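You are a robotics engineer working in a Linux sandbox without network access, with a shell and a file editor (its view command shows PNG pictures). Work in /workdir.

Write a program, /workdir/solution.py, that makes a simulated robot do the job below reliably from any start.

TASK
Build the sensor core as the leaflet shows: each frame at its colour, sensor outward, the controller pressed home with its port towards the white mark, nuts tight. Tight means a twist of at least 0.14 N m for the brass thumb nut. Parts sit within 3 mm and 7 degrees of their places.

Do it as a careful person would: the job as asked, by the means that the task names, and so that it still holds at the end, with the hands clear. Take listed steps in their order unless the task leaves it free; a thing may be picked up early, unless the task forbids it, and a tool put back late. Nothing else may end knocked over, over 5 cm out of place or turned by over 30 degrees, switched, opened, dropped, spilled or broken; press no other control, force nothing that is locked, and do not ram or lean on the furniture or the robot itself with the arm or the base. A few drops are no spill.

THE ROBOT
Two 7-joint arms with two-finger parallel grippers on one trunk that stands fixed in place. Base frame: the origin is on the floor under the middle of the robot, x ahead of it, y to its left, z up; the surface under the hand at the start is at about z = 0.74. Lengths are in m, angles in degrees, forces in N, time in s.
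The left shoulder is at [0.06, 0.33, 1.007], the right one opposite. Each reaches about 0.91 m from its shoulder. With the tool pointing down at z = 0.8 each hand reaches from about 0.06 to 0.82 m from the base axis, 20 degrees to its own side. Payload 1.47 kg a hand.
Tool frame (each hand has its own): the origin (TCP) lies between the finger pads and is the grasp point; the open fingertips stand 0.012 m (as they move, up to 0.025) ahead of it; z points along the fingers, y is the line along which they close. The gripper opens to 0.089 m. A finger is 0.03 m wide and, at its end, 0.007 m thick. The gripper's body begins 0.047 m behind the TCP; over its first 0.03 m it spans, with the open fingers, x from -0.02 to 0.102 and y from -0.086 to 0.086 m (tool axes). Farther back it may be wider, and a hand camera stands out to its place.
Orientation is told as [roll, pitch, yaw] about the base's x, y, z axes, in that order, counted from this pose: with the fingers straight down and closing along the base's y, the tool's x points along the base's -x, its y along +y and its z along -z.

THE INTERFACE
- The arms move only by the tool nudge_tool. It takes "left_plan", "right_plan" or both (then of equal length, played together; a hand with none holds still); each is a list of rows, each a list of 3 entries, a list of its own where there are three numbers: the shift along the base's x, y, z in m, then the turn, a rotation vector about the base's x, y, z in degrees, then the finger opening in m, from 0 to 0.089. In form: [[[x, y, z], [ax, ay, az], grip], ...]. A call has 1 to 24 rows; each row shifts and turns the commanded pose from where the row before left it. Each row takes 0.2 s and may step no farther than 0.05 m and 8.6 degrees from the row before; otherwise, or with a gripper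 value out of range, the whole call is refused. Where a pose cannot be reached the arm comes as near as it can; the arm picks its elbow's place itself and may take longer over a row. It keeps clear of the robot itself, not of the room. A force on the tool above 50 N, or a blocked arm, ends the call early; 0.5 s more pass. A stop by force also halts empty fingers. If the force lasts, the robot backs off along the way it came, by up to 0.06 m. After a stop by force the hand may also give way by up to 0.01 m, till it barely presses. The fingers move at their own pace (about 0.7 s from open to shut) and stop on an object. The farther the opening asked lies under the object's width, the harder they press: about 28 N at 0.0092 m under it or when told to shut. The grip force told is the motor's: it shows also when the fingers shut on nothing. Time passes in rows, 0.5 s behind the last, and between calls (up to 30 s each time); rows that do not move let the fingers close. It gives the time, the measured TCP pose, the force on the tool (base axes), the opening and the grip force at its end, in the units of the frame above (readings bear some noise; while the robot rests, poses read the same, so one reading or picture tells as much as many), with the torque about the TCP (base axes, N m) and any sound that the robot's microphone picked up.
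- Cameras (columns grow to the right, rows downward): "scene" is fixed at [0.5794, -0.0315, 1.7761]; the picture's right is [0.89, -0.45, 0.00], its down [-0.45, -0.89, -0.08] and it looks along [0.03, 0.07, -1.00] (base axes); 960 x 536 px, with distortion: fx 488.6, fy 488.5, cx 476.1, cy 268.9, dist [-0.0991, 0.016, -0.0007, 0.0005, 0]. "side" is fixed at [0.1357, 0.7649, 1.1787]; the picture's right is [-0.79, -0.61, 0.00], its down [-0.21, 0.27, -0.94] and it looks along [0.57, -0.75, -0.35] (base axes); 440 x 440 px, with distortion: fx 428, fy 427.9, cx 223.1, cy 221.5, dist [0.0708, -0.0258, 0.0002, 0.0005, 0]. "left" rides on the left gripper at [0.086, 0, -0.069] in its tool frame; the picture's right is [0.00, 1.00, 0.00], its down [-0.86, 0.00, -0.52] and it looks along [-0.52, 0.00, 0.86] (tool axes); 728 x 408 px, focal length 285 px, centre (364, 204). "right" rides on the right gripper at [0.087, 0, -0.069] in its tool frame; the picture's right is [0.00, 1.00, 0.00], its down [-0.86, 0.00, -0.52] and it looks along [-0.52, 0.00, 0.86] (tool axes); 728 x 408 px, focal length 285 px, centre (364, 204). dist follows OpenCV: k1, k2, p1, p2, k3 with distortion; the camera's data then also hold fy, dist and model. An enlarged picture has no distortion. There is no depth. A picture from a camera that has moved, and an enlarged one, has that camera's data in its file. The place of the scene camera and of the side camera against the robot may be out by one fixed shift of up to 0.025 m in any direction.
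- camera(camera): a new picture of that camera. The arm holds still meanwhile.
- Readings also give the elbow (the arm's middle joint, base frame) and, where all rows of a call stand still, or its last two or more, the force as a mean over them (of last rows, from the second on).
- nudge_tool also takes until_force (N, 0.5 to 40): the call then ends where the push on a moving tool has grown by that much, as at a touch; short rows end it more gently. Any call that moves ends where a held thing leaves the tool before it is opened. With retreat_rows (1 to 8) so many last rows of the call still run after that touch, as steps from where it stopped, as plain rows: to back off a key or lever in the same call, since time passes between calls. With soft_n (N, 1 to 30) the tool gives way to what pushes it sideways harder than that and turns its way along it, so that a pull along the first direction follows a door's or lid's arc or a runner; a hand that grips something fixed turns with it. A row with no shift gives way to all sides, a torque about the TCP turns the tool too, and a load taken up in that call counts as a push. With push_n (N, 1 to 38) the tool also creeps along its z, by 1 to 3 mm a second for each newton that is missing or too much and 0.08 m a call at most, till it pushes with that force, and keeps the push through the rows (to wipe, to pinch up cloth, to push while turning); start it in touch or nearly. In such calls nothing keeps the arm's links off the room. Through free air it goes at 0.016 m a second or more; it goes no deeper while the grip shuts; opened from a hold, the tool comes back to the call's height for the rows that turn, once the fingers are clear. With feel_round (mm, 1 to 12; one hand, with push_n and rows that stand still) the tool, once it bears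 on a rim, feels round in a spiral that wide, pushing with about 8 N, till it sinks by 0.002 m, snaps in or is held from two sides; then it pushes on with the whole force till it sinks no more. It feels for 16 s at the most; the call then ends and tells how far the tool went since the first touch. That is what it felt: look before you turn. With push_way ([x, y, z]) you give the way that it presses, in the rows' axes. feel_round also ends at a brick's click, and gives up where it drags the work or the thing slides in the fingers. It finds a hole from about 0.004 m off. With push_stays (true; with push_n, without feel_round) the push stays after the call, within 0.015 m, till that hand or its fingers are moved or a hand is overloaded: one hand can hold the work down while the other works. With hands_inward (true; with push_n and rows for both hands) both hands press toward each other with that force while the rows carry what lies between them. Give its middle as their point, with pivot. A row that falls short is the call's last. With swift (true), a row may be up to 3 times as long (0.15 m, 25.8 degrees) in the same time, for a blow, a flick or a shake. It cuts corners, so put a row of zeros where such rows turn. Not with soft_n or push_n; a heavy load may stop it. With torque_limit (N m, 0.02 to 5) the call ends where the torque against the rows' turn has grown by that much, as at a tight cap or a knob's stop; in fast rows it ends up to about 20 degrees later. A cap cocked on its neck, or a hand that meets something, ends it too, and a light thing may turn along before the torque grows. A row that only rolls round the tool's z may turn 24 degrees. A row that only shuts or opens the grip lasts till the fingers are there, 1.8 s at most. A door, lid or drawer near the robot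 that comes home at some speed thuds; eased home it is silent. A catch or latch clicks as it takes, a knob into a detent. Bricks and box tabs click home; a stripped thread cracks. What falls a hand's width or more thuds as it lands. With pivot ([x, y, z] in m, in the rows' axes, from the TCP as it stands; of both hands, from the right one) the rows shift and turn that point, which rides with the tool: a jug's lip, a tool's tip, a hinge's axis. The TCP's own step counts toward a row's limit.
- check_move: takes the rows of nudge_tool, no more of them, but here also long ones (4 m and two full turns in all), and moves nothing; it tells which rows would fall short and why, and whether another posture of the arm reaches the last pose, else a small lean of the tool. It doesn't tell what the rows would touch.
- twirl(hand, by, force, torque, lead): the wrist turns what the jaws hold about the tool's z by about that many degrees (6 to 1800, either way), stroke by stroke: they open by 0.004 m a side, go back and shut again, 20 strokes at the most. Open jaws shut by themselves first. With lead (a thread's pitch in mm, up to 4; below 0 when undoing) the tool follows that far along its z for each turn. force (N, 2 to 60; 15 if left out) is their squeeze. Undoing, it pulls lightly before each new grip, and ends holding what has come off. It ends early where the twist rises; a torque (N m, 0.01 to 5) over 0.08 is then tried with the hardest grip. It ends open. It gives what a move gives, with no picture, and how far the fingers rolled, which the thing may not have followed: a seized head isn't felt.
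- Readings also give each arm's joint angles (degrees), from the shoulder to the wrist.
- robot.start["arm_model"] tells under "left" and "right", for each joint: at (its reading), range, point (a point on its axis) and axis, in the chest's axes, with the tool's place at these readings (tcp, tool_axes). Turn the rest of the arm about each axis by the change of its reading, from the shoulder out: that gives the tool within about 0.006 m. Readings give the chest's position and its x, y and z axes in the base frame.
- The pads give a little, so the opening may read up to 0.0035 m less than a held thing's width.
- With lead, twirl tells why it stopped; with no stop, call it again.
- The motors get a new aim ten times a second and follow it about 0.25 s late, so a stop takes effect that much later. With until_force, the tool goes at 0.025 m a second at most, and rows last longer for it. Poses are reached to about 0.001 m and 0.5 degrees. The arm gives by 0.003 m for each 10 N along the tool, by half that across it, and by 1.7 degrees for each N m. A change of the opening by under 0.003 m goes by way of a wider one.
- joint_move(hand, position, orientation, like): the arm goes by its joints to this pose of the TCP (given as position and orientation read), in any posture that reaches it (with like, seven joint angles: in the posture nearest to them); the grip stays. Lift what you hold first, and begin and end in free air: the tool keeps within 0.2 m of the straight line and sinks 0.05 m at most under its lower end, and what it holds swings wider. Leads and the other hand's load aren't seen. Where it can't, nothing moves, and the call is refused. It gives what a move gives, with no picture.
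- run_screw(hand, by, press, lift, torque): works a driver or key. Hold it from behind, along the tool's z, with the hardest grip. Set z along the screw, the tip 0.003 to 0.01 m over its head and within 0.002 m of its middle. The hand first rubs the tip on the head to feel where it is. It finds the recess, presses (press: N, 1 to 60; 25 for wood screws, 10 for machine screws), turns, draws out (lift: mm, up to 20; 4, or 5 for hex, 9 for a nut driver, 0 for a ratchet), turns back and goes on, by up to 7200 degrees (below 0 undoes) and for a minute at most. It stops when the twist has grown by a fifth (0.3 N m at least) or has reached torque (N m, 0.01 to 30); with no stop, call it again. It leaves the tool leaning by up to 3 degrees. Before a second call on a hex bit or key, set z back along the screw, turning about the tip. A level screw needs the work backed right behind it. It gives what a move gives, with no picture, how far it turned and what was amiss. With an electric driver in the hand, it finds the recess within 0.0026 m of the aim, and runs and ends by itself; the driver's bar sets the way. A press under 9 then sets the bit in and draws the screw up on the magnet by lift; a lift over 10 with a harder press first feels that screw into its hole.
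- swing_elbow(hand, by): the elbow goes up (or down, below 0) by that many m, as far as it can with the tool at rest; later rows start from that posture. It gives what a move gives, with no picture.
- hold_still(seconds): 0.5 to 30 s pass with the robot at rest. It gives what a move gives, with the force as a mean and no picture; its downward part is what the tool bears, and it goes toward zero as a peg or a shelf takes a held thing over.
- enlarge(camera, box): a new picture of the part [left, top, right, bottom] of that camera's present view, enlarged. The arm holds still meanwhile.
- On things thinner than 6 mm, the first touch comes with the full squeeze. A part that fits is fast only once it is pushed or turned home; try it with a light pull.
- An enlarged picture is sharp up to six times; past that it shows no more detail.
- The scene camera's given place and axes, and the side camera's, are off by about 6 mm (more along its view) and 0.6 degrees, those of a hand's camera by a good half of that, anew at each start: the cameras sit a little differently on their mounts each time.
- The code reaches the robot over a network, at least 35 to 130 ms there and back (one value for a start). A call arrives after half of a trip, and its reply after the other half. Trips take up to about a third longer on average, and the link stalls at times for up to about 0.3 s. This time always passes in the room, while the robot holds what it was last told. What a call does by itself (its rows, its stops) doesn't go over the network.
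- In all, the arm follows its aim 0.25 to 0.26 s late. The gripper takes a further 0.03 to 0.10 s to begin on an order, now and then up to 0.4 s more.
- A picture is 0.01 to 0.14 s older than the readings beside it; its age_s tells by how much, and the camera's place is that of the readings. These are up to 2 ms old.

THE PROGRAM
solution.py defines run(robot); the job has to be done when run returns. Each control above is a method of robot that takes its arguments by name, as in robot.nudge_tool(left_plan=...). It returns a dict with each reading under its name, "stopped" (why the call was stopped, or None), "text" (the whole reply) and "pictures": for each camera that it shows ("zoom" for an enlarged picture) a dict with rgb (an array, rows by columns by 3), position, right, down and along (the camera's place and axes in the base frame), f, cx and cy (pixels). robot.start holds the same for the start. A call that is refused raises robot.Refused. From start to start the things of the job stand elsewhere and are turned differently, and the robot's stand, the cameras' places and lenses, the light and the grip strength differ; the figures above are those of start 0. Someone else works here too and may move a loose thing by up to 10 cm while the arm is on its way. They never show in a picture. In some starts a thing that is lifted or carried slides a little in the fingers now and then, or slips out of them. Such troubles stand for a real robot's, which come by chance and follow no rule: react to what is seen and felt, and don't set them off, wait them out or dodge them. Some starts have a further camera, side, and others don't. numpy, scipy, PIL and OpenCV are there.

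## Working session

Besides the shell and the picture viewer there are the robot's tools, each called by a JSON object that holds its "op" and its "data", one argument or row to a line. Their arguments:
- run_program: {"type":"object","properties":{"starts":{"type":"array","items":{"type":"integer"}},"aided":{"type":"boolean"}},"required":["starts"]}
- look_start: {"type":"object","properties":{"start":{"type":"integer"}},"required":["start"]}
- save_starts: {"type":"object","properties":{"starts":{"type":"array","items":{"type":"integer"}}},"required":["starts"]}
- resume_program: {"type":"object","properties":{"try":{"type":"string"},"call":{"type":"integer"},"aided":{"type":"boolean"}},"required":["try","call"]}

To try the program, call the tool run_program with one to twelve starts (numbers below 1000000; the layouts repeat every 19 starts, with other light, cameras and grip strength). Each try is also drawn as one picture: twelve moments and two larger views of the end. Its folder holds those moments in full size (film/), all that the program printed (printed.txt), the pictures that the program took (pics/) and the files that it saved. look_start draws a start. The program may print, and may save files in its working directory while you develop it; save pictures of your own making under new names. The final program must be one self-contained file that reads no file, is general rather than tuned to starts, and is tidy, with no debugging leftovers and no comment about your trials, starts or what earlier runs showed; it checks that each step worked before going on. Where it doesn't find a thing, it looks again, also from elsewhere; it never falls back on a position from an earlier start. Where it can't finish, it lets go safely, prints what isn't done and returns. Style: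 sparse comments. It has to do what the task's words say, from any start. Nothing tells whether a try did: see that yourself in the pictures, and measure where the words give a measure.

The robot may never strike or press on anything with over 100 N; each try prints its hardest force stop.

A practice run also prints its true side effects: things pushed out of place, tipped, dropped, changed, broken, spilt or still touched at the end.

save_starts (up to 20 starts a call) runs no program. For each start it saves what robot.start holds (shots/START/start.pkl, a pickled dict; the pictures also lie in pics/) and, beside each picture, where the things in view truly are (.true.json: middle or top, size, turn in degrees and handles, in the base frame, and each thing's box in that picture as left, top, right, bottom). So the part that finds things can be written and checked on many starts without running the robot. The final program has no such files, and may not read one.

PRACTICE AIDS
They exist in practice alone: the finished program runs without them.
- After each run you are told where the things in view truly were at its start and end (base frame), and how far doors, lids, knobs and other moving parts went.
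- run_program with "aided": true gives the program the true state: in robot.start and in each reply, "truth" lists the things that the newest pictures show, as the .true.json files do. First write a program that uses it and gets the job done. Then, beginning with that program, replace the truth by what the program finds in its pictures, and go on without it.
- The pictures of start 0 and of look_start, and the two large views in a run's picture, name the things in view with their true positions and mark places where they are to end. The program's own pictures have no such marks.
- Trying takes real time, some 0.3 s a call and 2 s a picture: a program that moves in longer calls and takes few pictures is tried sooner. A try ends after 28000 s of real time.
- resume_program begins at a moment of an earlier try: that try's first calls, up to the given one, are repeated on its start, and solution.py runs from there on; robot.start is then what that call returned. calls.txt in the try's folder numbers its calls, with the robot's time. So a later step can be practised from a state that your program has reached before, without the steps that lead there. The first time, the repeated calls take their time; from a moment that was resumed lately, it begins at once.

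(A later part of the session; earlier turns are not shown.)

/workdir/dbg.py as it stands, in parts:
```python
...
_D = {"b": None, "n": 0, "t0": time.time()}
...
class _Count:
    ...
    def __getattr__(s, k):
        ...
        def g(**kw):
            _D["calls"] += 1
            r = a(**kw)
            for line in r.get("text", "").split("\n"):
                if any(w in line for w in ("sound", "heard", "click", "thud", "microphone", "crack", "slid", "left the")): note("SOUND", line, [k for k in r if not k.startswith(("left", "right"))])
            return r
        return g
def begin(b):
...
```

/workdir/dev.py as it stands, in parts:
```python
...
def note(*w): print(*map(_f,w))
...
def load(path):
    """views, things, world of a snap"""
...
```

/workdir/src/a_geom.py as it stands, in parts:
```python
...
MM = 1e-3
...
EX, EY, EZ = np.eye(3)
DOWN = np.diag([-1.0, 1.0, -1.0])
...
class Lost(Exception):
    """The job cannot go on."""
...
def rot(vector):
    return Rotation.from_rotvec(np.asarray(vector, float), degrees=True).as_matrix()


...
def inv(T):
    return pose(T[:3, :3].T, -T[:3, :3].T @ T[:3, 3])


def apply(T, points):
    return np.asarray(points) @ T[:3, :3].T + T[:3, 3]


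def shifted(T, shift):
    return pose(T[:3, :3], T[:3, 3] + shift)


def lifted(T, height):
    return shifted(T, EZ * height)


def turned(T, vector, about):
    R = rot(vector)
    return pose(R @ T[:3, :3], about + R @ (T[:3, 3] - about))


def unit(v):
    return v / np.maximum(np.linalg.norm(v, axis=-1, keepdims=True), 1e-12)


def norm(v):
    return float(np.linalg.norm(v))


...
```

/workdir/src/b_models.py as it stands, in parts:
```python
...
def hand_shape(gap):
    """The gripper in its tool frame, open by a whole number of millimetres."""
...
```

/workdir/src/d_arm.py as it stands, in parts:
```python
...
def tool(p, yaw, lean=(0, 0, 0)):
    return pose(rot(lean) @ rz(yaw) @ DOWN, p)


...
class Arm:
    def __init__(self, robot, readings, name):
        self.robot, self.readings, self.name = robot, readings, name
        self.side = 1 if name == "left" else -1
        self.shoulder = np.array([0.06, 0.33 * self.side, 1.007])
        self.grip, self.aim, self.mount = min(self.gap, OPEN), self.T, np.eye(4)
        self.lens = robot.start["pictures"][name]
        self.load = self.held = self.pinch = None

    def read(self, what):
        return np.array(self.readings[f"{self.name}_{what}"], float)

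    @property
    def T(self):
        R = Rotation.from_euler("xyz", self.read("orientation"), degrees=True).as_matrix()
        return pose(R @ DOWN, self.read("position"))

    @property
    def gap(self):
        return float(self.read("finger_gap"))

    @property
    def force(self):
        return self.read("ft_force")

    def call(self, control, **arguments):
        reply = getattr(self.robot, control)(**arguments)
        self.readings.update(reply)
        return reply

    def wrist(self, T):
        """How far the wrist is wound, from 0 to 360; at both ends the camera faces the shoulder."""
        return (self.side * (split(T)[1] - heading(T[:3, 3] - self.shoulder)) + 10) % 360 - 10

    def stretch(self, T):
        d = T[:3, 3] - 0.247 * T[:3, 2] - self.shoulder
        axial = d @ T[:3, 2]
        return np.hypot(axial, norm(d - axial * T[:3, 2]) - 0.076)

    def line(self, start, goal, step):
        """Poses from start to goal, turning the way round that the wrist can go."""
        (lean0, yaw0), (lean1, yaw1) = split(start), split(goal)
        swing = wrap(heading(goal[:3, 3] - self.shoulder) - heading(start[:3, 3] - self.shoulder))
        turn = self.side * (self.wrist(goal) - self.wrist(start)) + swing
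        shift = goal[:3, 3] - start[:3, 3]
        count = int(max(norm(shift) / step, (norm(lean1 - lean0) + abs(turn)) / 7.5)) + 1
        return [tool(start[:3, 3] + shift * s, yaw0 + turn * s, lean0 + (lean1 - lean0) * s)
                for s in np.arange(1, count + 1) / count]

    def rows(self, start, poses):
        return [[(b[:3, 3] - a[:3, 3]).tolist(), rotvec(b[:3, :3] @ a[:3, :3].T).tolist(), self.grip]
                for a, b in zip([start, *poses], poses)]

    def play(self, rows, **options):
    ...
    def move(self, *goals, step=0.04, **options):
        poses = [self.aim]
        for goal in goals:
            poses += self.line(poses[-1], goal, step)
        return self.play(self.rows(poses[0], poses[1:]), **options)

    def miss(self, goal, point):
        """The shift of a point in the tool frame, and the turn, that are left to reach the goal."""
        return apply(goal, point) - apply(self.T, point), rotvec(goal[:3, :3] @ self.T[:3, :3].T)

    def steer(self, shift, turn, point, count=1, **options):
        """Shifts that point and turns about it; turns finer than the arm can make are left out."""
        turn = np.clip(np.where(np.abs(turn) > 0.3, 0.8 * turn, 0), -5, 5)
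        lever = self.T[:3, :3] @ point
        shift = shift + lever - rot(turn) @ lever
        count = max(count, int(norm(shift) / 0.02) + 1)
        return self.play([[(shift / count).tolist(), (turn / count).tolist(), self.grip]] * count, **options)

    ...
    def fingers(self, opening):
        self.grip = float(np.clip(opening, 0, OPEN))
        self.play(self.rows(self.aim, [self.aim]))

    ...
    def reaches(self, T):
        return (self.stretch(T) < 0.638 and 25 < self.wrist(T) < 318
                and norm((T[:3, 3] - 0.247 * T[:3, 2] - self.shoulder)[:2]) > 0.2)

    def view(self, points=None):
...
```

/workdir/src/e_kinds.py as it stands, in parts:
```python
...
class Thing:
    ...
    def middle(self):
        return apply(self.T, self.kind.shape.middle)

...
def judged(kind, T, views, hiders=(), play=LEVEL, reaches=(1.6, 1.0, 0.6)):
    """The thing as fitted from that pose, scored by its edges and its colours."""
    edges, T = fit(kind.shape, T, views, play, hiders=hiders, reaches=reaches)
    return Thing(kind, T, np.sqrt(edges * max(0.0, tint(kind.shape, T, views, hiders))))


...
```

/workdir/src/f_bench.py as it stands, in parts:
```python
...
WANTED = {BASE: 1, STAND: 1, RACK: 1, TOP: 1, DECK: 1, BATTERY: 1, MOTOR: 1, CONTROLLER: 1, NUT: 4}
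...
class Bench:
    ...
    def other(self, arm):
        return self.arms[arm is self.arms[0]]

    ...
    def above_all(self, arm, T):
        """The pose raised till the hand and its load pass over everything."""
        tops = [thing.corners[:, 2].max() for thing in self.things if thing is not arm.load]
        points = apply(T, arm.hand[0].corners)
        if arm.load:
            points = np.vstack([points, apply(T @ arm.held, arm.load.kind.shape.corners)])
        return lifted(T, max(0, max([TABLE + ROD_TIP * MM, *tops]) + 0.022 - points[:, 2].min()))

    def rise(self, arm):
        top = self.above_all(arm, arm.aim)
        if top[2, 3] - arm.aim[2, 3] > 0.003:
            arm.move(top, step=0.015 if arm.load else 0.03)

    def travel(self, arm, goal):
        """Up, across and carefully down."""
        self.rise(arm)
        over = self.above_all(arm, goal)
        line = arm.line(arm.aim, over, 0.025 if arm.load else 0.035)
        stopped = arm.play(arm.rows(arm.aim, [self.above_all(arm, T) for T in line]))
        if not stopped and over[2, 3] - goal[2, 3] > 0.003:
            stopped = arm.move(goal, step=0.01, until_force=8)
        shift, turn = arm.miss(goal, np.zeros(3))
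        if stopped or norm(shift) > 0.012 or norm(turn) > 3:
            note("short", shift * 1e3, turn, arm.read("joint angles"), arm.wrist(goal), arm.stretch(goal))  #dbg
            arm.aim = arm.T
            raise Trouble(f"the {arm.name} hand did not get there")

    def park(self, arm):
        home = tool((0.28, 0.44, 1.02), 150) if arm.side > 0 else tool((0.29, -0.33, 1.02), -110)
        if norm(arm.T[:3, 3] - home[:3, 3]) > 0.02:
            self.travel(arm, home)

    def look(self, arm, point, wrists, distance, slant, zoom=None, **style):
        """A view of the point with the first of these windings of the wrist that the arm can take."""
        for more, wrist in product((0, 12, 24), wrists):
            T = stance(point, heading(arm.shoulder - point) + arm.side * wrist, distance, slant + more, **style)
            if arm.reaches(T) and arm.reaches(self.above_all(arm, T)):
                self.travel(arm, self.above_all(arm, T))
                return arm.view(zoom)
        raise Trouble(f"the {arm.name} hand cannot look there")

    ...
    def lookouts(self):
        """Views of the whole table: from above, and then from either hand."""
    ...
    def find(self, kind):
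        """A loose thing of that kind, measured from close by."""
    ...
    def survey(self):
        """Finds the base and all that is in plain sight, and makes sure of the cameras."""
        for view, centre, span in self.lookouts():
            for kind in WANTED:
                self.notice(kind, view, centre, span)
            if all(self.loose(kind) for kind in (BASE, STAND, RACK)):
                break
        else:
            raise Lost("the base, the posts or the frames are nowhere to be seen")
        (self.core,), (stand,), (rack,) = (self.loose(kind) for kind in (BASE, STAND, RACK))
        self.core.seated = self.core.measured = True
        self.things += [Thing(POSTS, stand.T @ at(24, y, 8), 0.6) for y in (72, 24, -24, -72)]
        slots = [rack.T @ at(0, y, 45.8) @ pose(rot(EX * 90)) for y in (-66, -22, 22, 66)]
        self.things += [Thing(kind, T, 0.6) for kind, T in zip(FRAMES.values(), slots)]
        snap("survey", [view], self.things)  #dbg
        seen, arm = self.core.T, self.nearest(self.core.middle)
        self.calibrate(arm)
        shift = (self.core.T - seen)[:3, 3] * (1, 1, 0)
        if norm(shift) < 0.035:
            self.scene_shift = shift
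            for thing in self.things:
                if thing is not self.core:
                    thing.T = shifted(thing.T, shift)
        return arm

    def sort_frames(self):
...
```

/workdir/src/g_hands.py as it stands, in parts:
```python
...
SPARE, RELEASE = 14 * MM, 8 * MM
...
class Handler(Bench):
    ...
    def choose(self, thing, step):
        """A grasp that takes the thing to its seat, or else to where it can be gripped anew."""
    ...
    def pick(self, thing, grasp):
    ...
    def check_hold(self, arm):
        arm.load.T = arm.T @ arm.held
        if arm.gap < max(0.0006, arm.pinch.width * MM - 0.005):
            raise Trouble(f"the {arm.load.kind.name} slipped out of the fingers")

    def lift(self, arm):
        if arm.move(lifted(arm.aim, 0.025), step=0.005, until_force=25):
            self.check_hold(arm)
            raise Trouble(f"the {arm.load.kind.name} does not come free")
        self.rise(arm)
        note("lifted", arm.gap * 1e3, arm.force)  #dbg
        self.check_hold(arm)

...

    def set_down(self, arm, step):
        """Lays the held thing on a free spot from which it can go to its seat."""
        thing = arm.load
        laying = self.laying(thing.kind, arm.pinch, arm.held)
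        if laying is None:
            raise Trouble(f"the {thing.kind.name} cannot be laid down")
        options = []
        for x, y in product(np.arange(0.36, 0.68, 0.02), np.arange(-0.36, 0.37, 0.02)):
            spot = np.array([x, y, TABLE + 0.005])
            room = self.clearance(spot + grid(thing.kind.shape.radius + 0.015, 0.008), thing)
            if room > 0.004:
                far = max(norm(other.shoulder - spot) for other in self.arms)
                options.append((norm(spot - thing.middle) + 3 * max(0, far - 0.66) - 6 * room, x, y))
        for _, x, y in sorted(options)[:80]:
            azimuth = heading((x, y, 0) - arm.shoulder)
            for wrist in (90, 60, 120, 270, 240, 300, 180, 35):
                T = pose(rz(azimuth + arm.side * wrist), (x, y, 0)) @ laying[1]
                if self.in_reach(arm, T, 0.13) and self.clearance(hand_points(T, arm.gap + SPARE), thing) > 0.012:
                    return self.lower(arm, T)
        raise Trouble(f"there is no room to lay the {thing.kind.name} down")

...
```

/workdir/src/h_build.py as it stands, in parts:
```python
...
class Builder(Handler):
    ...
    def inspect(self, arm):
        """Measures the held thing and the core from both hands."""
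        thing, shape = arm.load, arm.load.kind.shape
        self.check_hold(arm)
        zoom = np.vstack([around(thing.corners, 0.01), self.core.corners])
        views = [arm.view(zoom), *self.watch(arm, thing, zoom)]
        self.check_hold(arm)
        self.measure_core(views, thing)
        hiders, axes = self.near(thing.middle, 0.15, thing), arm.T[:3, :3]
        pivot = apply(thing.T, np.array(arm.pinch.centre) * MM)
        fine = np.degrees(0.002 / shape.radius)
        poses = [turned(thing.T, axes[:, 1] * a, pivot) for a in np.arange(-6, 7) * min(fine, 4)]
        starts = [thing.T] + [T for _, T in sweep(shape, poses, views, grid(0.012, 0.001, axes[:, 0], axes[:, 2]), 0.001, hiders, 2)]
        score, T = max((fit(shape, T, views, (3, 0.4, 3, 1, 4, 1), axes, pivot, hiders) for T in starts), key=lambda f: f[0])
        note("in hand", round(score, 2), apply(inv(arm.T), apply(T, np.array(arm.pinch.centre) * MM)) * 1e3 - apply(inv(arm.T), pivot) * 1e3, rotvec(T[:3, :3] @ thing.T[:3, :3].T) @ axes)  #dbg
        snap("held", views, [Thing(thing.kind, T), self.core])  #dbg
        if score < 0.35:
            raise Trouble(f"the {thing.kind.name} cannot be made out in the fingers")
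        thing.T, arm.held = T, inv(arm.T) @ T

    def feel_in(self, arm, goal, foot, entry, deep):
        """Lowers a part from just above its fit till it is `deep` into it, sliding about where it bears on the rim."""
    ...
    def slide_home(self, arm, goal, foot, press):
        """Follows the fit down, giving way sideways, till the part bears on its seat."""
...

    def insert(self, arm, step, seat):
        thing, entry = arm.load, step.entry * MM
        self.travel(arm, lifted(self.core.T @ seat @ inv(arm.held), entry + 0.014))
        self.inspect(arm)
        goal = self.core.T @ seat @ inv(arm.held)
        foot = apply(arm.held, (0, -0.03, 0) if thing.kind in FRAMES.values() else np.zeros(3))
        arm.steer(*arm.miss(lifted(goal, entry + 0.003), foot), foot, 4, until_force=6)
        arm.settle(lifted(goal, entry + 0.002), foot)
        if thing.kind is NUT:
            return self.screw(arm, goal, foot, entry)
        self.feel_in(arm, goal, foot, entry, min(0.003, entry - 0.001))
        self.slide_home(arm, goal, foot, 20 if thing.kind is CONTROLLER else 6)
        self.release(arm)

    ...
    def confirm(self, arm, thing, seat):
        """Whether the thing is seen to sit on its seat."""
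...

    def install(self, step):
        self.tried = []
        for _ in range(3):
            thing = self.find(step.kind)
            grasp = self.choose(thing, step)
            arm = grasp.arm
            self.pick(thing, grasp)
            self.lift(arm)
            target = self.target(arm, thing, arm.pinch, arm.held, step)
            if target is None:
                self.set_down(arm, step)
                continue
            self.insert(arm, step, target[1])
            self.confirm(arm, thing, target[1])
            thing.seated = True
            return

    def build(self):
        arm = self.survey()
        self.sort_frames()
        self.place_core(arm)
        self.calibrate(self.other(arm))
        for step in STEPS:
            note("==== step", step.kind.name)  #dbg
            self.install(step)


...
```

View /workdir/v/a.jpg

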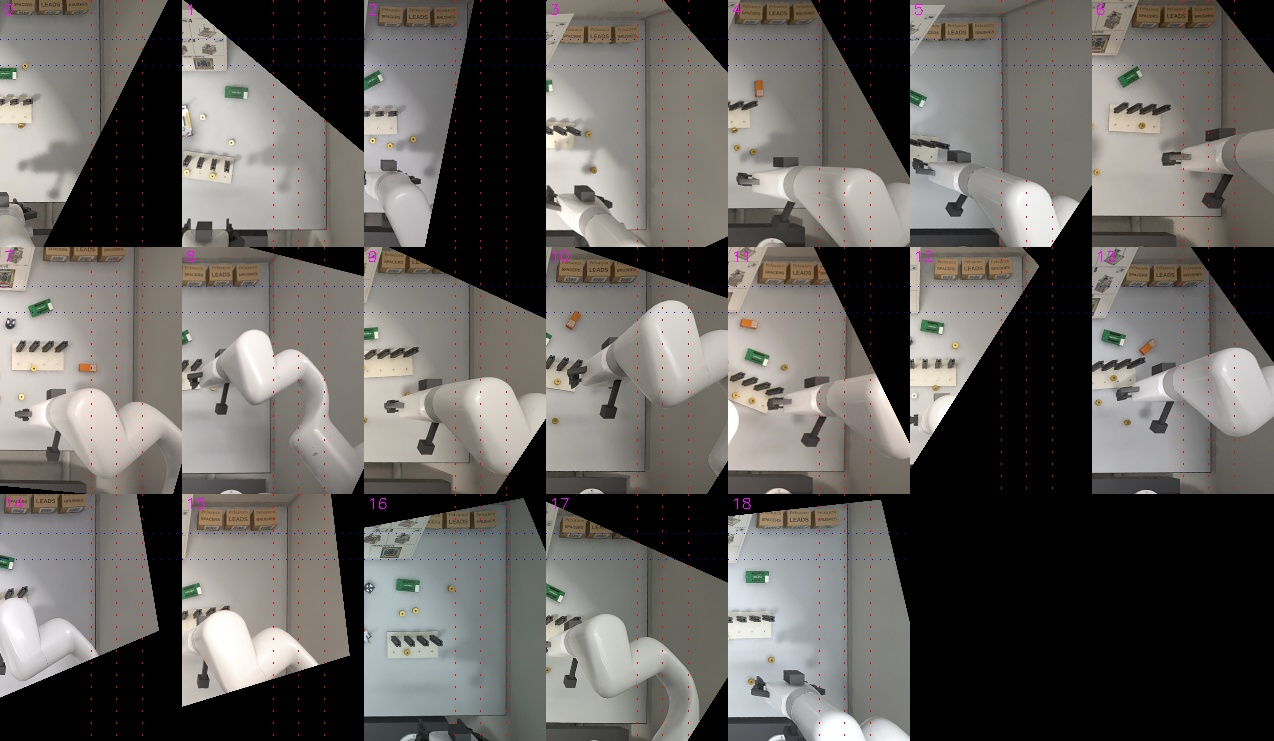

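```bash
cd /workdir
python3 - <<'E'
p='src/d_arm.py'; s=open(p).read()
s=s.replace('''    def line(self, start, goal, step):''','''    def elbow(self, T):
        """Where the elbow is for a pose, if it stands as high as it can."""
        d = T[:3, 3] - 0.247 * T[:3, 2] - self.shoulder
        d = d - 0.076 * unit(d - (d @ T[:3, 2]) * T[:3, 2])
        rise = np.degrees(np.arccos(np.clip((norm(d) ** 2 - 0.0345) / (0.595 * norm(d)), -1, 1)))
        return self.shoulder + 0.2975 * rot(unit(np.cross(d, EZ)) * rise) @ unit(d)

    def tuck(self):
        """Raises the right elbow when it has sunk towards the wall."""
        if self.side < 0 and self.read("elbow")[1] < min(-0.335, self.elbow(self.T)[1] - 0.012):
            self.call("swing_elbow", hand=self.name, by=0.1)

    def line(self, start, goal, step):''')
s=s.replace('''        return (self.stretch(T) < 0.638 and 25 < self.wrist(T) < 318
                and norm((T[:3, 3] - 0.247 * T[:3, 2] - self.shoulder)[:2]) > 0.2)''','''        return (self.stretch(T) < 0.638 and 25 < self.wrist(T) < 318
                and norm((T[:3, 3] - 0.247 * T[:3, 2] - self.shoulder)[:2]) > 0.2
                and min(self.elbow(T)[1] - 0.13, apply(T, hand_shape(89).corners)[:, 1].min() - 0.02) > self.wall)''')
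s=s.replace('''        self.load = self.held = self.pinch = None
''','''        self.load = self.held = self.pinch = None
        self.wall = -0.49
''')
open(p,'w').write(s)

p='src/f_bench.py'; s=open(p).read()
s=s.replace('''        line = arm.line(arm.aim, over, 0.025 if arm.load else 0.035)
        stopped = arm.play(arm.rows(arm.aim, [self.above_all(arm, T) for T in line]))
''','''        line = [self.above_all(arm, T) for T in arm.line(arm.aim, over, 0.025 if arm.load else 0.035)]
        stopped, stage = None, 24 if arm.side > 0 else 6
        while line and not stopped:
            stopped, line = arm.play(arm.rows(arm.aim, line[:stage])), line[stage:]
            arm.tuck()
''')
s=s.replace("tool((0.29, -0.33, 1.02), -110)","tool((0.32, -0.31, 1.02), -105)")
s=s.replace('''        for view, centre, span in self.lookouts():
            for kind in WANTED:''','''        right = self.arms[1]
        self.travel(right, turned(right.aim, -EZ * 60, right.aim[:3, 3]))
        for view, centre, span in self.lookouts():
            for kind in WANTED:''')
s=s.replace('''                    thing.T = shifted(thing.T, shift)
        return arm''','''                    thing.T = shifted(thing.T, shift)
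        right.wall = min(right.wall, *(thing.middle[1] - 0.15 for thing in self.things if thing.score > 0.6))
        return arm''')
open(p,'w').write(s)

p='src/h_build.py'; s=open(p).read()
a=s.index('    def install(self'); b=s.index('    def build(self')
s=s[:a]+'''    def recover(self, step):
        """Gets the hands clear after a move that did not work, and lays down what they still hold."""
        for arm in self.arms:
            arm.aim = arm.T
            if arm.load and arm.holds:
                self.lift(arm)
                self.set_down(arm)
            elif arm.T[2, 3] < self.above_all(arm, arm.T)[2, 3] - 0.003:
                arm.fingers(max(arm.grip, arm.gap + RELEASE))
                arm.move(lifted(arm.aim, 0.03), step=0.008)
                self.rise(arm)
            arm.load = None

    def install(self, step):
        self.tried = []
        for _ in range(5):
            try:
                thing = self.find(step.kind)
                grasp = self.choose(thing, step)
                arm = grasp.arm
                self.pick(thing, grasp)
                self.lift(arm)
                target = self.target(arm, thing, arm.pinch, arm.held, step)
                if target is None:
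                    self.set_down(arm)
                    continue
                self.insert(arm, step, target[1])
                self.confirm(arm, thing, target[1])
                thing.seated = True
                return
            except Trouble as trouble:
                print(f"Trying again: {trouble}")
                note("TROUBLE", trouble)  #dbg
                self.recover(step)
        raise Lost(f"the {step.kind.name} is not in its place")

'''+s[b:]
s=s.replace('''    def insert(self, arm, step, seat):''','''    def plug(self, arm, goal, foot, entry):
        """Sets the pins squarely on their sockets and presses them in."""
        tare = arm.force
        for _ in range(40):
            shift, turn = arm.miss(goal, foot)
            push = arm.force - tare
            note("  peck", round((entry + shift[2]) * 1e3, 1), shift[:2] * -1e3, turn, push)  #dbg
            square = norm(shift[:2]) < 0.5 * MM
            if square and (push[2] > 2.5 or entry + shift[2] > 0.002):
                break
            arm.steer(0.7 * shift * (1, 1, 0) + EZ * (1.5 * MM if push[2] > 2 else -MM), turn, foot)
        for _ in range(25):
            shift, turn = arm.miss(goal, foot)
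            push = arm.force - tare
            note("  plug", round((entry + shift[2]) * 1e3, 1), shift[:2] * -1e3, turn, push, arm.read("torque"))  #dbg
            if push[2] > 30 or shift[2] > 0.003:
                break
            arm.steer(0.1 * MM * push * (1, 1, 0) - EZ * 0.002, turn, foot)

    def insert(self, arm, step, seat):''')
s=s.replace('''        self.feel_in(arm, goal, foot, entry, min(0.003, entry - 0.001))
        self.slide_home(arm, goal, foot, 20 if thing.kind is CONTROLLER else 6)
''','''        if thing.kind is CONTROLLER:
            self.plug(arm, goal, foot, entry)
        else:
            self.feel_in(arm, goal, foot, entry, min(0.003, entry - 0.001))
            self.slide_home(arm, goal, foot, 6)
''')
s=s.replace('''        goal = self.core.T @ seat @ inv(arm.held)
        foot =''','''        goal = self.core.T @ seat @ inv(arm.held)
        if thing.kind is CONTROLLER:
            deck = next(other for other in self.things if other.kind is DECK)
            deck.T = judged(DECK, deck.T, views, [thing.body, self.core.body]).T
            note("deck", inv(self.core.T) @ deck.T)  #dbg
            goal = deck.T @ inv(STEPS[2].seat) @ seat @ inv(arm.held)
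        foot =''')
s=s.replace("        self.inspect(arm)\n","        views = self.inspect(arm)\n")
s=s.replace("        thing.T, arm.held = T, inv(arm.T) @ T\n","        thing.T, arm.held = T, inv(arm.T) @ T\n        return views\n")
open(p,'w').write(s)

p='src/g_hands.py'; s=open(p).read()
s=s.replace("def set_down(self, arm, step):","def set_down(self, arm):")
s=s.replace("        if arm.gap < max(0.0006, arm.pinch.width * MM - 0.005):\n","        if not arm.holds:\n")
open(p,'w').write(s)
p='src/d_arm.py'; s=open(p).read()
s=s.replace('''    def call(self, control''','''    @property
    def holds(self):
        return self.gap > max(0.0006, self.pinch.width * MM - 0.005)

    def call(self, control''')
open(p,'w').write(s)
p='dbg.py'; s=open(p).read()
s=s.replace('''            return r
        return g''','''            if "right_elbow" in r:
                with open("poses.txt", "a") as f:
                    f.write(repr((_D["calls"], k, {n: r[n] for n in r if n.startswith(("left_", "right_")) or n in ("time", "stopped")}, kw)) + "\\n")
            return r
        return g''')
open(p,'w').write(s)
E
./mk; cat > t10.py <<'E'
from dev import *
class R: pass
for s in (0,3,5,14,17):
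    r=R();r.start=pickle.load(open(f'shots/{s}/start.pkl','rb'));b=Builder(r);a=b.arms[1]
    print(a.elbow(a.T),a.read('elbow'))
E
python3 t10.py
```

```text
[ 0.032 -0.35   1.303] [ 0.041 -0.363  1.302]
[ 0.076 -0.321  1.304] [ 0.079 -0.326  1.304]
[ 0.129 -0.289  1.293] [ 0.136 -0.297  1.294]
[ 0.102 -0.304  1.3  ] [ 0.101 -0.304  1.301]
[ 0.076 -0.321  1.304] [ 0.083 -0.325  1.305]
```

{"op": "run_program", "data": {
  "starts": [3,5,8,9]
}}

```text
start 3: the program ran to its end; ended at 222 s after 145 calls; force stops 0; side effects: none; picture: runs/014_start3/film.png
truly, at the start (base frame, m): core base middle [0.423, 0.124, 0.793], turned -79.0 degrees; yellow sensor frame middle [0.512, 0.404, 0.786], turned -2.0 degrees; red sensor frame middle [0.51, 0.36, 0.786], turned -2.0 degrees; green sensor frame middle [0.508, 0.316, 0.786], turned -2.0 degrees; blue sensor frame middle [0.507, 0.272, 0.786], turned -2.0 degrees; black corner post middle [0.581, -0.089, 0.79], turned -93.0 degrees; black corner post middle [0.578, -0.137, 0.79], turned -93.0 degrees; black corner post middle [0.576, -0.185, 0.79], turned -93.0 degrees; black corner post middle [0.574, -0.233, 0.79], turned -93.0 degrees; orange battery pack middle [0.481, -0.004, 0.748], turned -117.0 degrees; drive motor middle [0.557, 0.072, 0.753], turned -57.0 degrees; green deck board middle [0.732, -0.13, 0.755], turned -86.0 degrees; top frame middle [0.64, 0.347, 0.755], turned -91.0 degrees; brass thumb nut middle [0.421, -0.112, 0.746], turned -81.0 degrees; brass thumb nut middle [0.357, -0.077, 0.746], turned 173.0 degrees; brass thumb nut middle [0.416, -0.329, 0.746], turned -73.0 degrees
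truly, at the end (base frame, m): core base middle [0.423, 0.124, 0.793], turned -79.0 degrees; yellow sensor frame middle [0.512, 0.404, 0.786], turned -2.0 degrees; red sensor frame middle [0.51, 0.36, 0.786], turned -2.0 degrees; green sensor frame middle [0.508, 0.316, 0.786], turned -2.0 degrees; blue sensor frame middle [0.507, 0.272, 0.786], turned -2.0 degrees; black corner post middle [0.581, -0.089, 0.79], turned -93.0 degrees; black corner post middle [0.578, -0.137, 0.79], turned -93.0 degrees; black corner post middle [0.576, -0.185, 0.79], turned -93.0 degrees; black corner post middle [0.574, -0.233, 0.79], turned -93.0 degrees; orange battery pack middle [0.481, -0.004, 0.748], turned -117.0 degrees; drive motor middle [0.557, 0.072, 0.753], turned -57.0 degrees; green deck board middle [0.732, -0.13, 0.755], turned -86.0 degrees; top frame middle [0.64, 0.347, 0.755], turned -91.0 degrees; brass thumb nut middle [0.421, -0.112, 0.746], turned -81.0 degrees; brass thumb nut middle [0.357, -0.077, 0.746], turned 173.0 degrees; brass thumb nut middle [0.416, -0.329, 0.746], turned -73.0 degrees
Trying again: the right hand did not get there
Trying again: the right hand did not get there
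Trying again: the right hand did not get there
Trying again: the right hand did not get there
Trying again: the right hand did not get there
Not done: the battery is not in its place

start 5: the program ran to its end; ended at 205 s after 137 calls; force stops 0; side effects: none; picture: runs/014_start5/film.png
truly, at the start (base frame, m): core base middle [0.408, 0.136, 0.793], turned 65.0 degrees; yellow sensor frame middle [0.451, 0.419, 0.786], turned 21.0 degrees; red sensor frame middle [0.466, 0.378, 0.786], turned 21.0 degrees; green sensor frame middle [0.482, 0.337, 0.786], turned 21.0 degrees; blue sensor frame middle [0.497, 0.296, 0.786], turned 21.0 degrees; black corner post middle [0.527, -0.068, 0.79], turned -96.0 degrees; black corner post middle [0.522, -0.116, 0.79], turned -96.0 degrees; black corner post middle [0.517, -0.164, 0.79], turned -96.0 degrees; black corner post middle [0.511, -0.211, 0.79], turned -96.0 degrees; orange battery pack middle [0.698, -0.026, 0.748], turned 131.0 degrees; drive motor middle [0.737, 0.21, 0.753], turned 159.0 degrees; green deck board middle [0.681, -0.143, 0.755], turned -115.0 degrees; top frame middle [0.669, 0.361, 0.755], turned 7.0 degrees; brass thumb nut middle [0.707, 0.149, 0.746], turned -18.0 degrees; brass thumb nut middle [0.539, 0.002, 0.746], turned -46.0 degrees; brass thumb nut middle [0.462, -0.084, 0.754], turned -53.0 degrees
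truly, at the end (base frame, m): core base middle [0.408, 0.136, 0.793], turned 65.0 degrees; yellow sensor frame middle [0.451, 0.419, 0.786], turned 21.0 degrees; red sensor frame middle [0.466, 0.378, 0.786], turned 21.0 degrees; green sensor frame middle [0.482, 0.337, 0.786], turned 21.0 degrees; blue sensor frame middle [0.497, 0.296, 0.786], turned 21.0 degrees; black corner post middle [0.527, -0.068, 0.79], turned -96.0 degrees; black corner post middle [0.522, -0.116, 0.79], turned -96.0 degrees; black corner post middle [0.517, -0.164, 0.79], turned -96.0 degrees; black corner post middle [0.511, -0.211, 0.79], turned -96.0 degrees; orange battery pack middle [0.426, 0.129, 0.756], turned 64.0 degrees; drive motor middle [0.737, 0.21, 0.753], turned 159.0 degrees; green deck board middle [0.681, -0.143, 0.755], turned -115.0 degrees; top frame middle [0.669, 0.361, 0.755], turned 7.0 degrees; brass thumb nut middle [0.707, 0.149, 0.746], turned -18.0 degrees; brass thumb nut middle [0.539, 0.002, 0.746], turned -46.0 degrees; brass thumb nut middle [0.462, -0.084, 0.754], turned -53.0 degrees
Trying again: the right hand did not get there
Trying again: the right hand did not get there
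Trying again: the right hand did not get there
Trying again: the right hand did not get there
Trying again: the right hand did not get there
Not done: the motor is not in its place

start 8: the program ran to its end; ended at 12 s after 7 calls; force stops 0; side effects: none; picture: runs/014_start8/film.png
truly, at the start (base frame, m): core base middle [0.445, 0.084, 0.793], turned 137.0 degrees; yellow sensor frame middle [0.452, 0.378, 0.786], turned -26.0 degrees; red sensor frame middle [0.433, 0.339, 0.786], turned -26.0 degrees; green sensor frame middle [0.414, 0.299, 0.786], turned -26.0 degrees; blue sensor frame middle [0.394, 0.26, 0.786], turned -26.0 degrees; black corner post middle [0.571, -0.045, 0.79], turned -86.0 degrees; black corner post middle [0.574, -0.093, 0.79], turned -86.0 degrees; black corner post middle [0.577, -0.141, 0.79], turned -86.0 degrees; black corner post middle [0.58, -0.188, 0.79], turned -86.0 degrees; orange battery pack middle [0.717, -0.033, 0.748], turned -39.0 degrees; drive motor middle [0.554, 0.51, 0.753], turned -77.0 degrees; green deck board middle [0.69, -0.139, 0.755], turned -64.0 degrees; top frame middle [0.652, 0.298, 0.755], turned -93.0 degrees; brass thumb nut middle [0.406, -0.115, 0.746], turned 28.0 degrees; brass thumb nut middle [0.392, -0.054, 0.746], turned -27.0 degrees; brass thumb nut middle [0.536, -0.136, 0.754], turned 162.0 degrees
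truly, at the end (base frame, m): core base middle [0.445, 0.084, 0.793], turned 137.0 degrees; yellow sensor frame middle [0.452, 0.378, 0.786], turned -26.0 degrees; red sensor frame middle [0.433, 0.339, 0.786], turned -26.0 degrees; green sensor frame middle [0.414, 0.299, 0.786], turned -26.0 degrees; blue sensor frame middle [0.394, 0.26, 0.786], turned -26.0 degrees; black corner post middle [0.571, -0.045, 0.79], turned -86.0 degrees; black corner post middle [0.574, -0.093, 0.79], turned -86.0 degrees; black corner post middle [0.577, -0.141, 0.79], turned -86.0 degrees; black corner post middle [0.58, -0.188, 0.79], turned -86.0 degrees; orange battery pack middle [0.717, -0.033, 0.748], turned -39.0 degrees; drive motor middle [0.554, 0.51, 0.753], turned -77.0 degrees; green deck board middle [0.69, -0.139, 0.755], turned -64.0 degrees; top frame middle [0.652, 0.298, 0.755], turned -93.0 degrees; brass thumb nut middle [0.406, -0.115, 0.746], turned 28.0 degrees; brass thumb nut middle [0.392, -0.054, 0.746], turned -27.0 degrees; brass thumb nut middle [0.536, -0.136, 0.754], turned 162.0 degrees
Not done: the right hand did not get there

start 9: the program ran to its end; ended at 13 s after 7 calls; force stops 0; side effects: none; picture: runs/014_start9/film.png
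truly, at the start (base frame, m): core base middle [0.568, 0.082, 0.793], turned 17.0 degrees; yellow sensor frame middle [0.595, 0.348, 0.786], turned -16.0 degrees; red sensor frame middle [0.583, 0.306, 0.786], turned -16.0 degrees; green sensor frame middle [0.57, 0.264, 0.786], turned -16.0 degrees; blue sensor frame middle [0.558, 0.222, 0.786], turned -16.0 degrees; black corner post middle [0.629, -0.147, 0.79], turned -87.0 degrees; black corner post middle [0.632, -0.195, 0.79], turned -87.0 degrees; black corner post middle [0.635, -0.243, 0.79], turned -87.0 degrees; black corner post middle [0.638, -0.291, 0.79], turned -87.0 degrees; orange battery pack middle [0.767, 0.164, 0.748], turned -41.0 degrees; drive motor middle [0.578, 0.471, 0.753], turned 88.0 degrees; green deck board middle [0.716, -0.146, 0.755], turned -86.0 degrees; top frame middle [0.743, 0.345, 0.755], turned 14.0 degrees; brass thumb nut middle [0.683, -0.011, 0.746], turned -148.0 degrees; brass thumb nut middle [0.589, -0.128, 0.754], turned 121.0 degrees; brass thumb nut middle [0.394, -0.136, 0.746], turned 176.0 degrees
truly, at the end (base frame, m): core base middle [0.568, 0.082, 0.793], turned 17.0 degrees; yellow sensor frame middle [0.595, 0.348, 0.786], turned -16.0 degrees; red sensor frame middle [0.583, 0.306, 0.786], turned -16.0 degrees; green sensor frame middle [0.57, 0.264, 0.786], turned -16.0 degrees; blue sensor frame middle [0.558, 0.222, 0.786], turned -16.0 degrees; black corner post middle [0.629, -0.147, 0.79], turned -87.0 degrees; black corner post middle [0.632, -0.195, 0.79], turned -87.0 degrees; black corner post middle [0.635, -0.243, 0.79], turned -87.0 degrees; black corner post middle [0.638, -0.291, 0.79], turned -87.0 degrees; orange battery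 pack middle [0.767, 0.164, 0.748], turned -41.0 degrees; drive motor middle [0.578, 0.471, 0.753], turned 88.0 degrees; green deck board middle [0.716, -0.146, 0.755], turned -86.0 degrees; top frame middle [0.743, 0.345, 0.755], turned 14.0 degrees; brass thumb nut middle [0.683, -0.011, 0.746], turned -148.0 degrees; brass thumb nut middle [0.589, -0.128, 0.754], turned 121.0 degrees; brass thumb nut middle [0.394, -0.136, 0.746], turned 176.0 degrees
Not done: the right hand did not get there
```

```bash
cd /workdir && cat > pz.py <<'E'
import sys,numpy as np
run,side=sys.argv[1],sys.argv[2];a,b=int(sys.argv[3]),int(sys.argv[4])
for l in open(f'runs/{run}/poses.txt'):
    n,k,r,kw=eval(l)
    if a<=n<=b and (side+'_plan' in kw or kw.get('hand')==side):
        print(n,k[:5],len(kw.get(side+'_plan',[])),np.round(r[side+'_position'],2),np.round(r[side+'_orientation']).astype(int),np.round(r[side+'_joint angles']).astype(int),np.round(r[side+'_elbow'],3),(r['stopped'] or '')[30:90])
E
python3 pz.py 014_start8 right 0 9; python3 pz.py 014_start9 right 0 9; echo; python3 pz.py 014_start3 right 0 100
```

```text
1 nudge 6 [ 0.44 -0.15  1.06] [  0   0 -45] [  50  -13  -22  115   -5   77 -105] [ 0.065 -0.354  1.302] 
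2 swing 0 [ 0.44 -0.15  1.06] [  0   0 -45] [  50  -13  -22  115   -5   77 -105] [ 0.065 -0.354  1.302] 
3 nudge 2 [ 0.44 -0.15  1.05] [  0   0 -60] [ 48 -12 -20 115  -4  77 -91] [ 0.064 -0.353  1.305] 
4 swing 0 [ 0.44 -0.15  1.05] [  0   0 -60] [ 48 -12 -20 115  -4  77 -91] [ 0.064 -0.353  1.305] 
6 nudge 6 [ 0.42 -0.18  1.05] [  0   0 -67] [ 46 -18 -20 121  -6  77 -84] [ 0.044 -0.376  1.298]  the arm was blocked (forearm on something outside); the com
7 swing 0 [ 0.42 -0.18  1.05] [  0   0 -67] [ 46 -18 -20 121  -6  77 -84] [ 0.044 -0.376  1.298] 
1 nudge 6 [ 0.43 -0.16  1.07] [  0   0 -40] [  76  -19  -44  114  -14   80 -104] [ 0.079 -0.4    1.296] 
2 swing 0 [ 0.43 -0.16  1.07] [  0   0 -40] [  63  -16  -34  114   -9   80 -107] [ 0.07  -0.379  1.301] 
3 nudge 3 [ 0.44 -0.16  1.07] [  0   0 -60] [ 60 -16 -31 114  -8  80 -88] [ 0.068 -0.372  1.302] 
4 swing 0 [ 0.44 -0.16  1.07] [  0   0 -60] [ 60 -16 -31 114  -8  80 -88] [ 0.068 -0.372  1.302] 
6 nudge 6 [ 0.39 -0.22  1.05] [  0   0 -78] [ 48 -29 -24 128 -12  79 -72] [ 0.011 -0.417  1.288]  the arm was blocked (forearm on something outside); the com
7 swing 0 [ 0.39 -0.22  1.05] [  0   0 -78] [ 34 -27 -13 128  -6  78 -78] [-0.004 -0.386  1.291] 

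1 nudge 6 [ 0.45 -0.12  0.99] [  0   0 -45] [  33   -7   -5  120   -1   66 -106] [ 0.079 -0.324  1.306] 
2 nudge 2 [ 0.45 -0.12  0.99] [  0   0 -60] [ 33  -7  -4 120   0  66 -91] [ 0.073 -0.324  1.304] 
4 nudge 6 [ 0.34 -0.28  1.02] [  0   0 -99] [ 19 -40  -7 143  -4  77 -66] [-0.079 -0.387  1.262] 
5 swing 0 [ 0.34 -0.28  1.02] [  0   0 -99] [ 19 -40  -7 143  -5  77 -66] [-0.077 -0.384  1.261] 
6 nudge 1 [ 0.32 -0.31  1.02] [   0    0 -105] [ 16 -45  -8 145  -6  80 -64] [-0.103 -0.383  1.25 ] 
7 swing 0 [ 0.32 -0.31  1.02] [   0    0 -105] [ 16 -45  -8 145  -6  80 -64] [-0.102 -0.385  1.249] 
43 nudge 6 [ 0.34 -0.12  1.03] [  1  -1 -62] [ 35 -25   1 132   0  73 -82] [-0.004 -0.375  1.295] 
44 nudge 6 [0.37 0.06 1.04] [  0  -2 -18] [  45    4    8  102   -2   74 -108] [ 0.107 -0.274  1.297] 
45 nudge 2 [0.38 0.13 1.04] [ 0 -2 -4] [  47   15   11   88   -4   77 -118] [ 0.141 -0.231  1.275] 
48 nudge 6 [0.39 0.22 0.93] [ 0 10 26] [  49   48   16   52   -6   89 -144] [ 0.213 -0.13   1.165] 
51 nudge 6 [0.33 0.17 0.96] [-8 -1 -6] [  57   26    8   82   -7   79 -108] [ 0.15  -0.179  1.247] 
52 nudge 6 [0.28 0.13 0.99] [ -2 -14 -38] [ 65  11   6  99 -14  77 -67] [ 0.101 -0.232  1.284] 
53 nudge 1 [0.27 0.12 1.  ] [  0 -16 -44] [ 66   9   6 101 -16  78 -60] [ 0.094 -0.235  1.288] 
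56 nudge 6 [0.35 0.11 0.98] [  4  -6 -80] [ 59  11   1 102  -8  69 -38] [ 0.115 -0.236  1.286] 
57 nudge 5 [0.41 0.1  0.97] [   0    0 -109] [ 54  16  -4  97   1  67 -22] [ 0.141 -0.225  1.275] 
60 nudge 6 [0.43 0.06 0.96] [   2    3 -147] [ 54  11  -8 105  -1  62  13] [ 0.129 -0.244  1.283] 
61 nudge 5 [0.44 0.02 0.96] [   0    6 -179] [ 55   7 -11 112  -3  57  44] [ 0.117 -0.264  1.294] 
64 nudge 6 [0.49 0.11 0.96] [ -5  -8 152] [ 54  29 -15  82  17  70  63] [ 0.182 -0.19   1.241] 
65 nudge 4 [0.52 0.17 0.96] [  0 -18 131] [ 47  48 -12  50  28  84  84] [ 0.241 -0.149  1.161] 
68 nudge 6 [0.45 0.   1.03] [  0 -12 101] [ 57   3 -22 106  13  68 110] [ 0.106 -0.29   1.3  ] 
71 nudge 6 [0.45 0.   1.02] [ -7  -7 143] [ 56   3 -19 107  11  66  70] [ 0.111 -0.288  1.297] 
72 nudge 6 [0.45 0.   1.  ] [  -7    0 -176] [ 54   4 -17 108   8  65  30] [ 0.113 -0.282  1.298] 
73 nudge 6 [0.45 0.   0.99] [  -3    4 -134] [ 53   5 -14 108   5  63  -9] [ 0.117 -0.28   1.297] 
74 nudge 6 [0.45 0.   0.98] [  2   3 -93] [ 51   6 -11 109   2  63 -48] [ 0.12  -0.272  1.294] 
75 nudge 6 [0.45 0.   0.97] [  2  -1 -52] [ 48   7  -8 109  -1  62 -87] [ 0.12  -0.269  1.293] 
76 nudge 5 [0.45 0.   0.96] [  0  -4 -17] [  47    8   -5  110   -3   61 -120] [ 0.126 -0.265  1.291] 
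79 nudge 6 [0.47 0.01 0.94] [  0  -3 -57] [ 47  13  -7 106  -1  62 -82] [ 0.142 -0.25   1.282] 
80 nudge 6 [0.48 0.01 0.93] [  0  -4 -96] [ 52  18 -14 101   2  64 -47] [ 0.159 -0.227  1.269] 
81 nudge 1 [0.48 0.01 0.92] [   0   -4 -102] [ 52  19 -15 100   2  65 -40] [ 0.159 -0.226  1.266] 
84 nudge 6 [ 0.39 -0.16  0.98] [   0   -2 -104] [ 46 -19 -18 133  -7  66 -44] [ 0.038 -0.377  1.3  ] 
85 swing 0 [ 0.39 -0.16  0.98] [   0   -2 -104] [ 46 -19 -18 133  -7  66 -44] [ 0.038 -0.375  1.3  ] 
86 nudge 5 [ 0.36 -0.23  1.  ] [   0   -2 -104] [ 40 -32 -17 140 -11  72 -48] [-0.017 -0.414  1.28 ]  the arm was blocked (forearm on something outside); the com
87 swing 0 [ 0.36 -0.23  1.  ] [   0   -2 -104] [ 40 -32 -17 140 -11  72 -48] [-0.017 -0.414  1.28 ] 
88 nudge 6 [ 0.4  -0.12  0.98] [  1  -2 -64] [ 52 -15 -18 130  -7  64 -78] [ 0.055 -0.36   1.303] 
89 swing 0 [ 0.4  -0.12  0.98] [  1  -2 -64] [ 52 -15 -18 130  -7  64 -79] [ 0.058 -0.36   1.302] 
90 nudge 6 [ 0.44 -0.01  0.96] [  0  -4 -24] [  56    5  -16  113   -2   61 -114] [ 0.11  -0.276  1.294] 
91 nudge 1 [0.45 0.   0.96] [  0  -4 -17] [  56    8  -15  110   -1   61 -121] [ 0.12  -0.263  1.289] 
94 nudge 6 [0.47 0.01 0.94] [  0  -3 -57] [ 56  13 -17 106   1  62 -84] [ 0.137 -0.242  1.28 ] 
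95 nudge 6 [0.48 0.01 0.92] [  0  -4 -96] [ 61  19 -24 101   6  64 -49] [ 0.149 -0.215  1.267] 
96 nudge 1 [0.48 0.01 0.92] [   0   -4 -102] [ 61  20 -25 100   6  64 -43] [ 0.15  -0.215  1.267] 
99 nudge 6 [ 0.4  -0.16  0.98] [   0   -2 -104] [ 59 -20 -29 133 -12  67 -39] [ 0.05  -0.391  1.298] 
100 swing 0 [ 0.4  -0.16  0.98] [   0   -2 -104] [ 59 -20 -29 133 -12  67 -39] [ 0.05  -0.391  1.298] 
```

```bash
cd /workdir && python3 - <<'E'
p='src/d_arm.py'; s=open(p).read()
a=s.index('    def tuck(self):'); b=s.index('    def line(self')
s=s[:a]+'''    def fold(self, T, like):
        """Goes to a pose by the joints, in the posture nearest to the given one."""
        orientation = Rotation.from_matrix(T[:3, :3] @ DOWN).as_euler("xyz", degrees=True)
        reply = self.call("joint_move", hand=self.name, position=T[:3, 3].tolist(), orientation=orientation.tolist(),
                          like=[float(angle) for angle in like])
        self.aim = self.T if reply["stopped"] else T

    def tuck(self, goal):
        """Turns the right elbow upright again before it comes near the wall."""
        joints = self.read("joint angles")
        if self.side < 0 and self.elbow(goal)[1] < -0.3 and abs(joints[2] - 3) > 7:
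            self.fold(self.aim, joints + (joints[2] - 3) * np.array([1, 0, -1, 0, 0, 0, 0]))

'''+s[b:]
open(p,'w').write(s)
p='src/f_bench.py'; s=open(p).read()
s=s.replace('''            stopped, line = arm.play(arm.rows(arm.aim, line[:stage])), line[stage:]
            arm.tuck()
''','''            arm.tuck(line[:stage][-1])
            stopped, line = arm.play(arm.rows(arm.aim, line[:stage])), line[stage:]
''')
a=s.index('    def park(self'); b=s.index('    def look(self')
s=s[:a]+'''    def park(self, arm):
        home = tool((0.28, 0.44, 1.02), 150) if arm.side > 0 else tool((0.31, -0.32, 1.02), -110)
        if norm(arm.T[:3, 3] - home[:3, 3]) < 0.02:
            return
        if arm.side > 0:
            return self.travel(arm, home)
        self.rise(arm, 0.04)
        arm.fold(home, (-12, -46, 10, 146, 7, 80, -62))

'''+s[b:]
s=s.replace('''    def rise(self, arm):
        top = self.above_all(arm, arm.aim)
''','''    def rise(self, arm, more=0.0):
        top = lifted(self.above_all(arm, lifted(arm.aim, -more)), more)
''')
s=s.replace('''        right = self.arms[1]
        self.travel(right, turned(right.aim, -EZ * 60, right.aim[:3, 3]))
''','')
s=s.replace('''        right.wall = min(''','''        right = self.arms[1]
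        right.wall = min(''')
open(p,'w').write(s)
E
./mk
```

```text
(no output)
```

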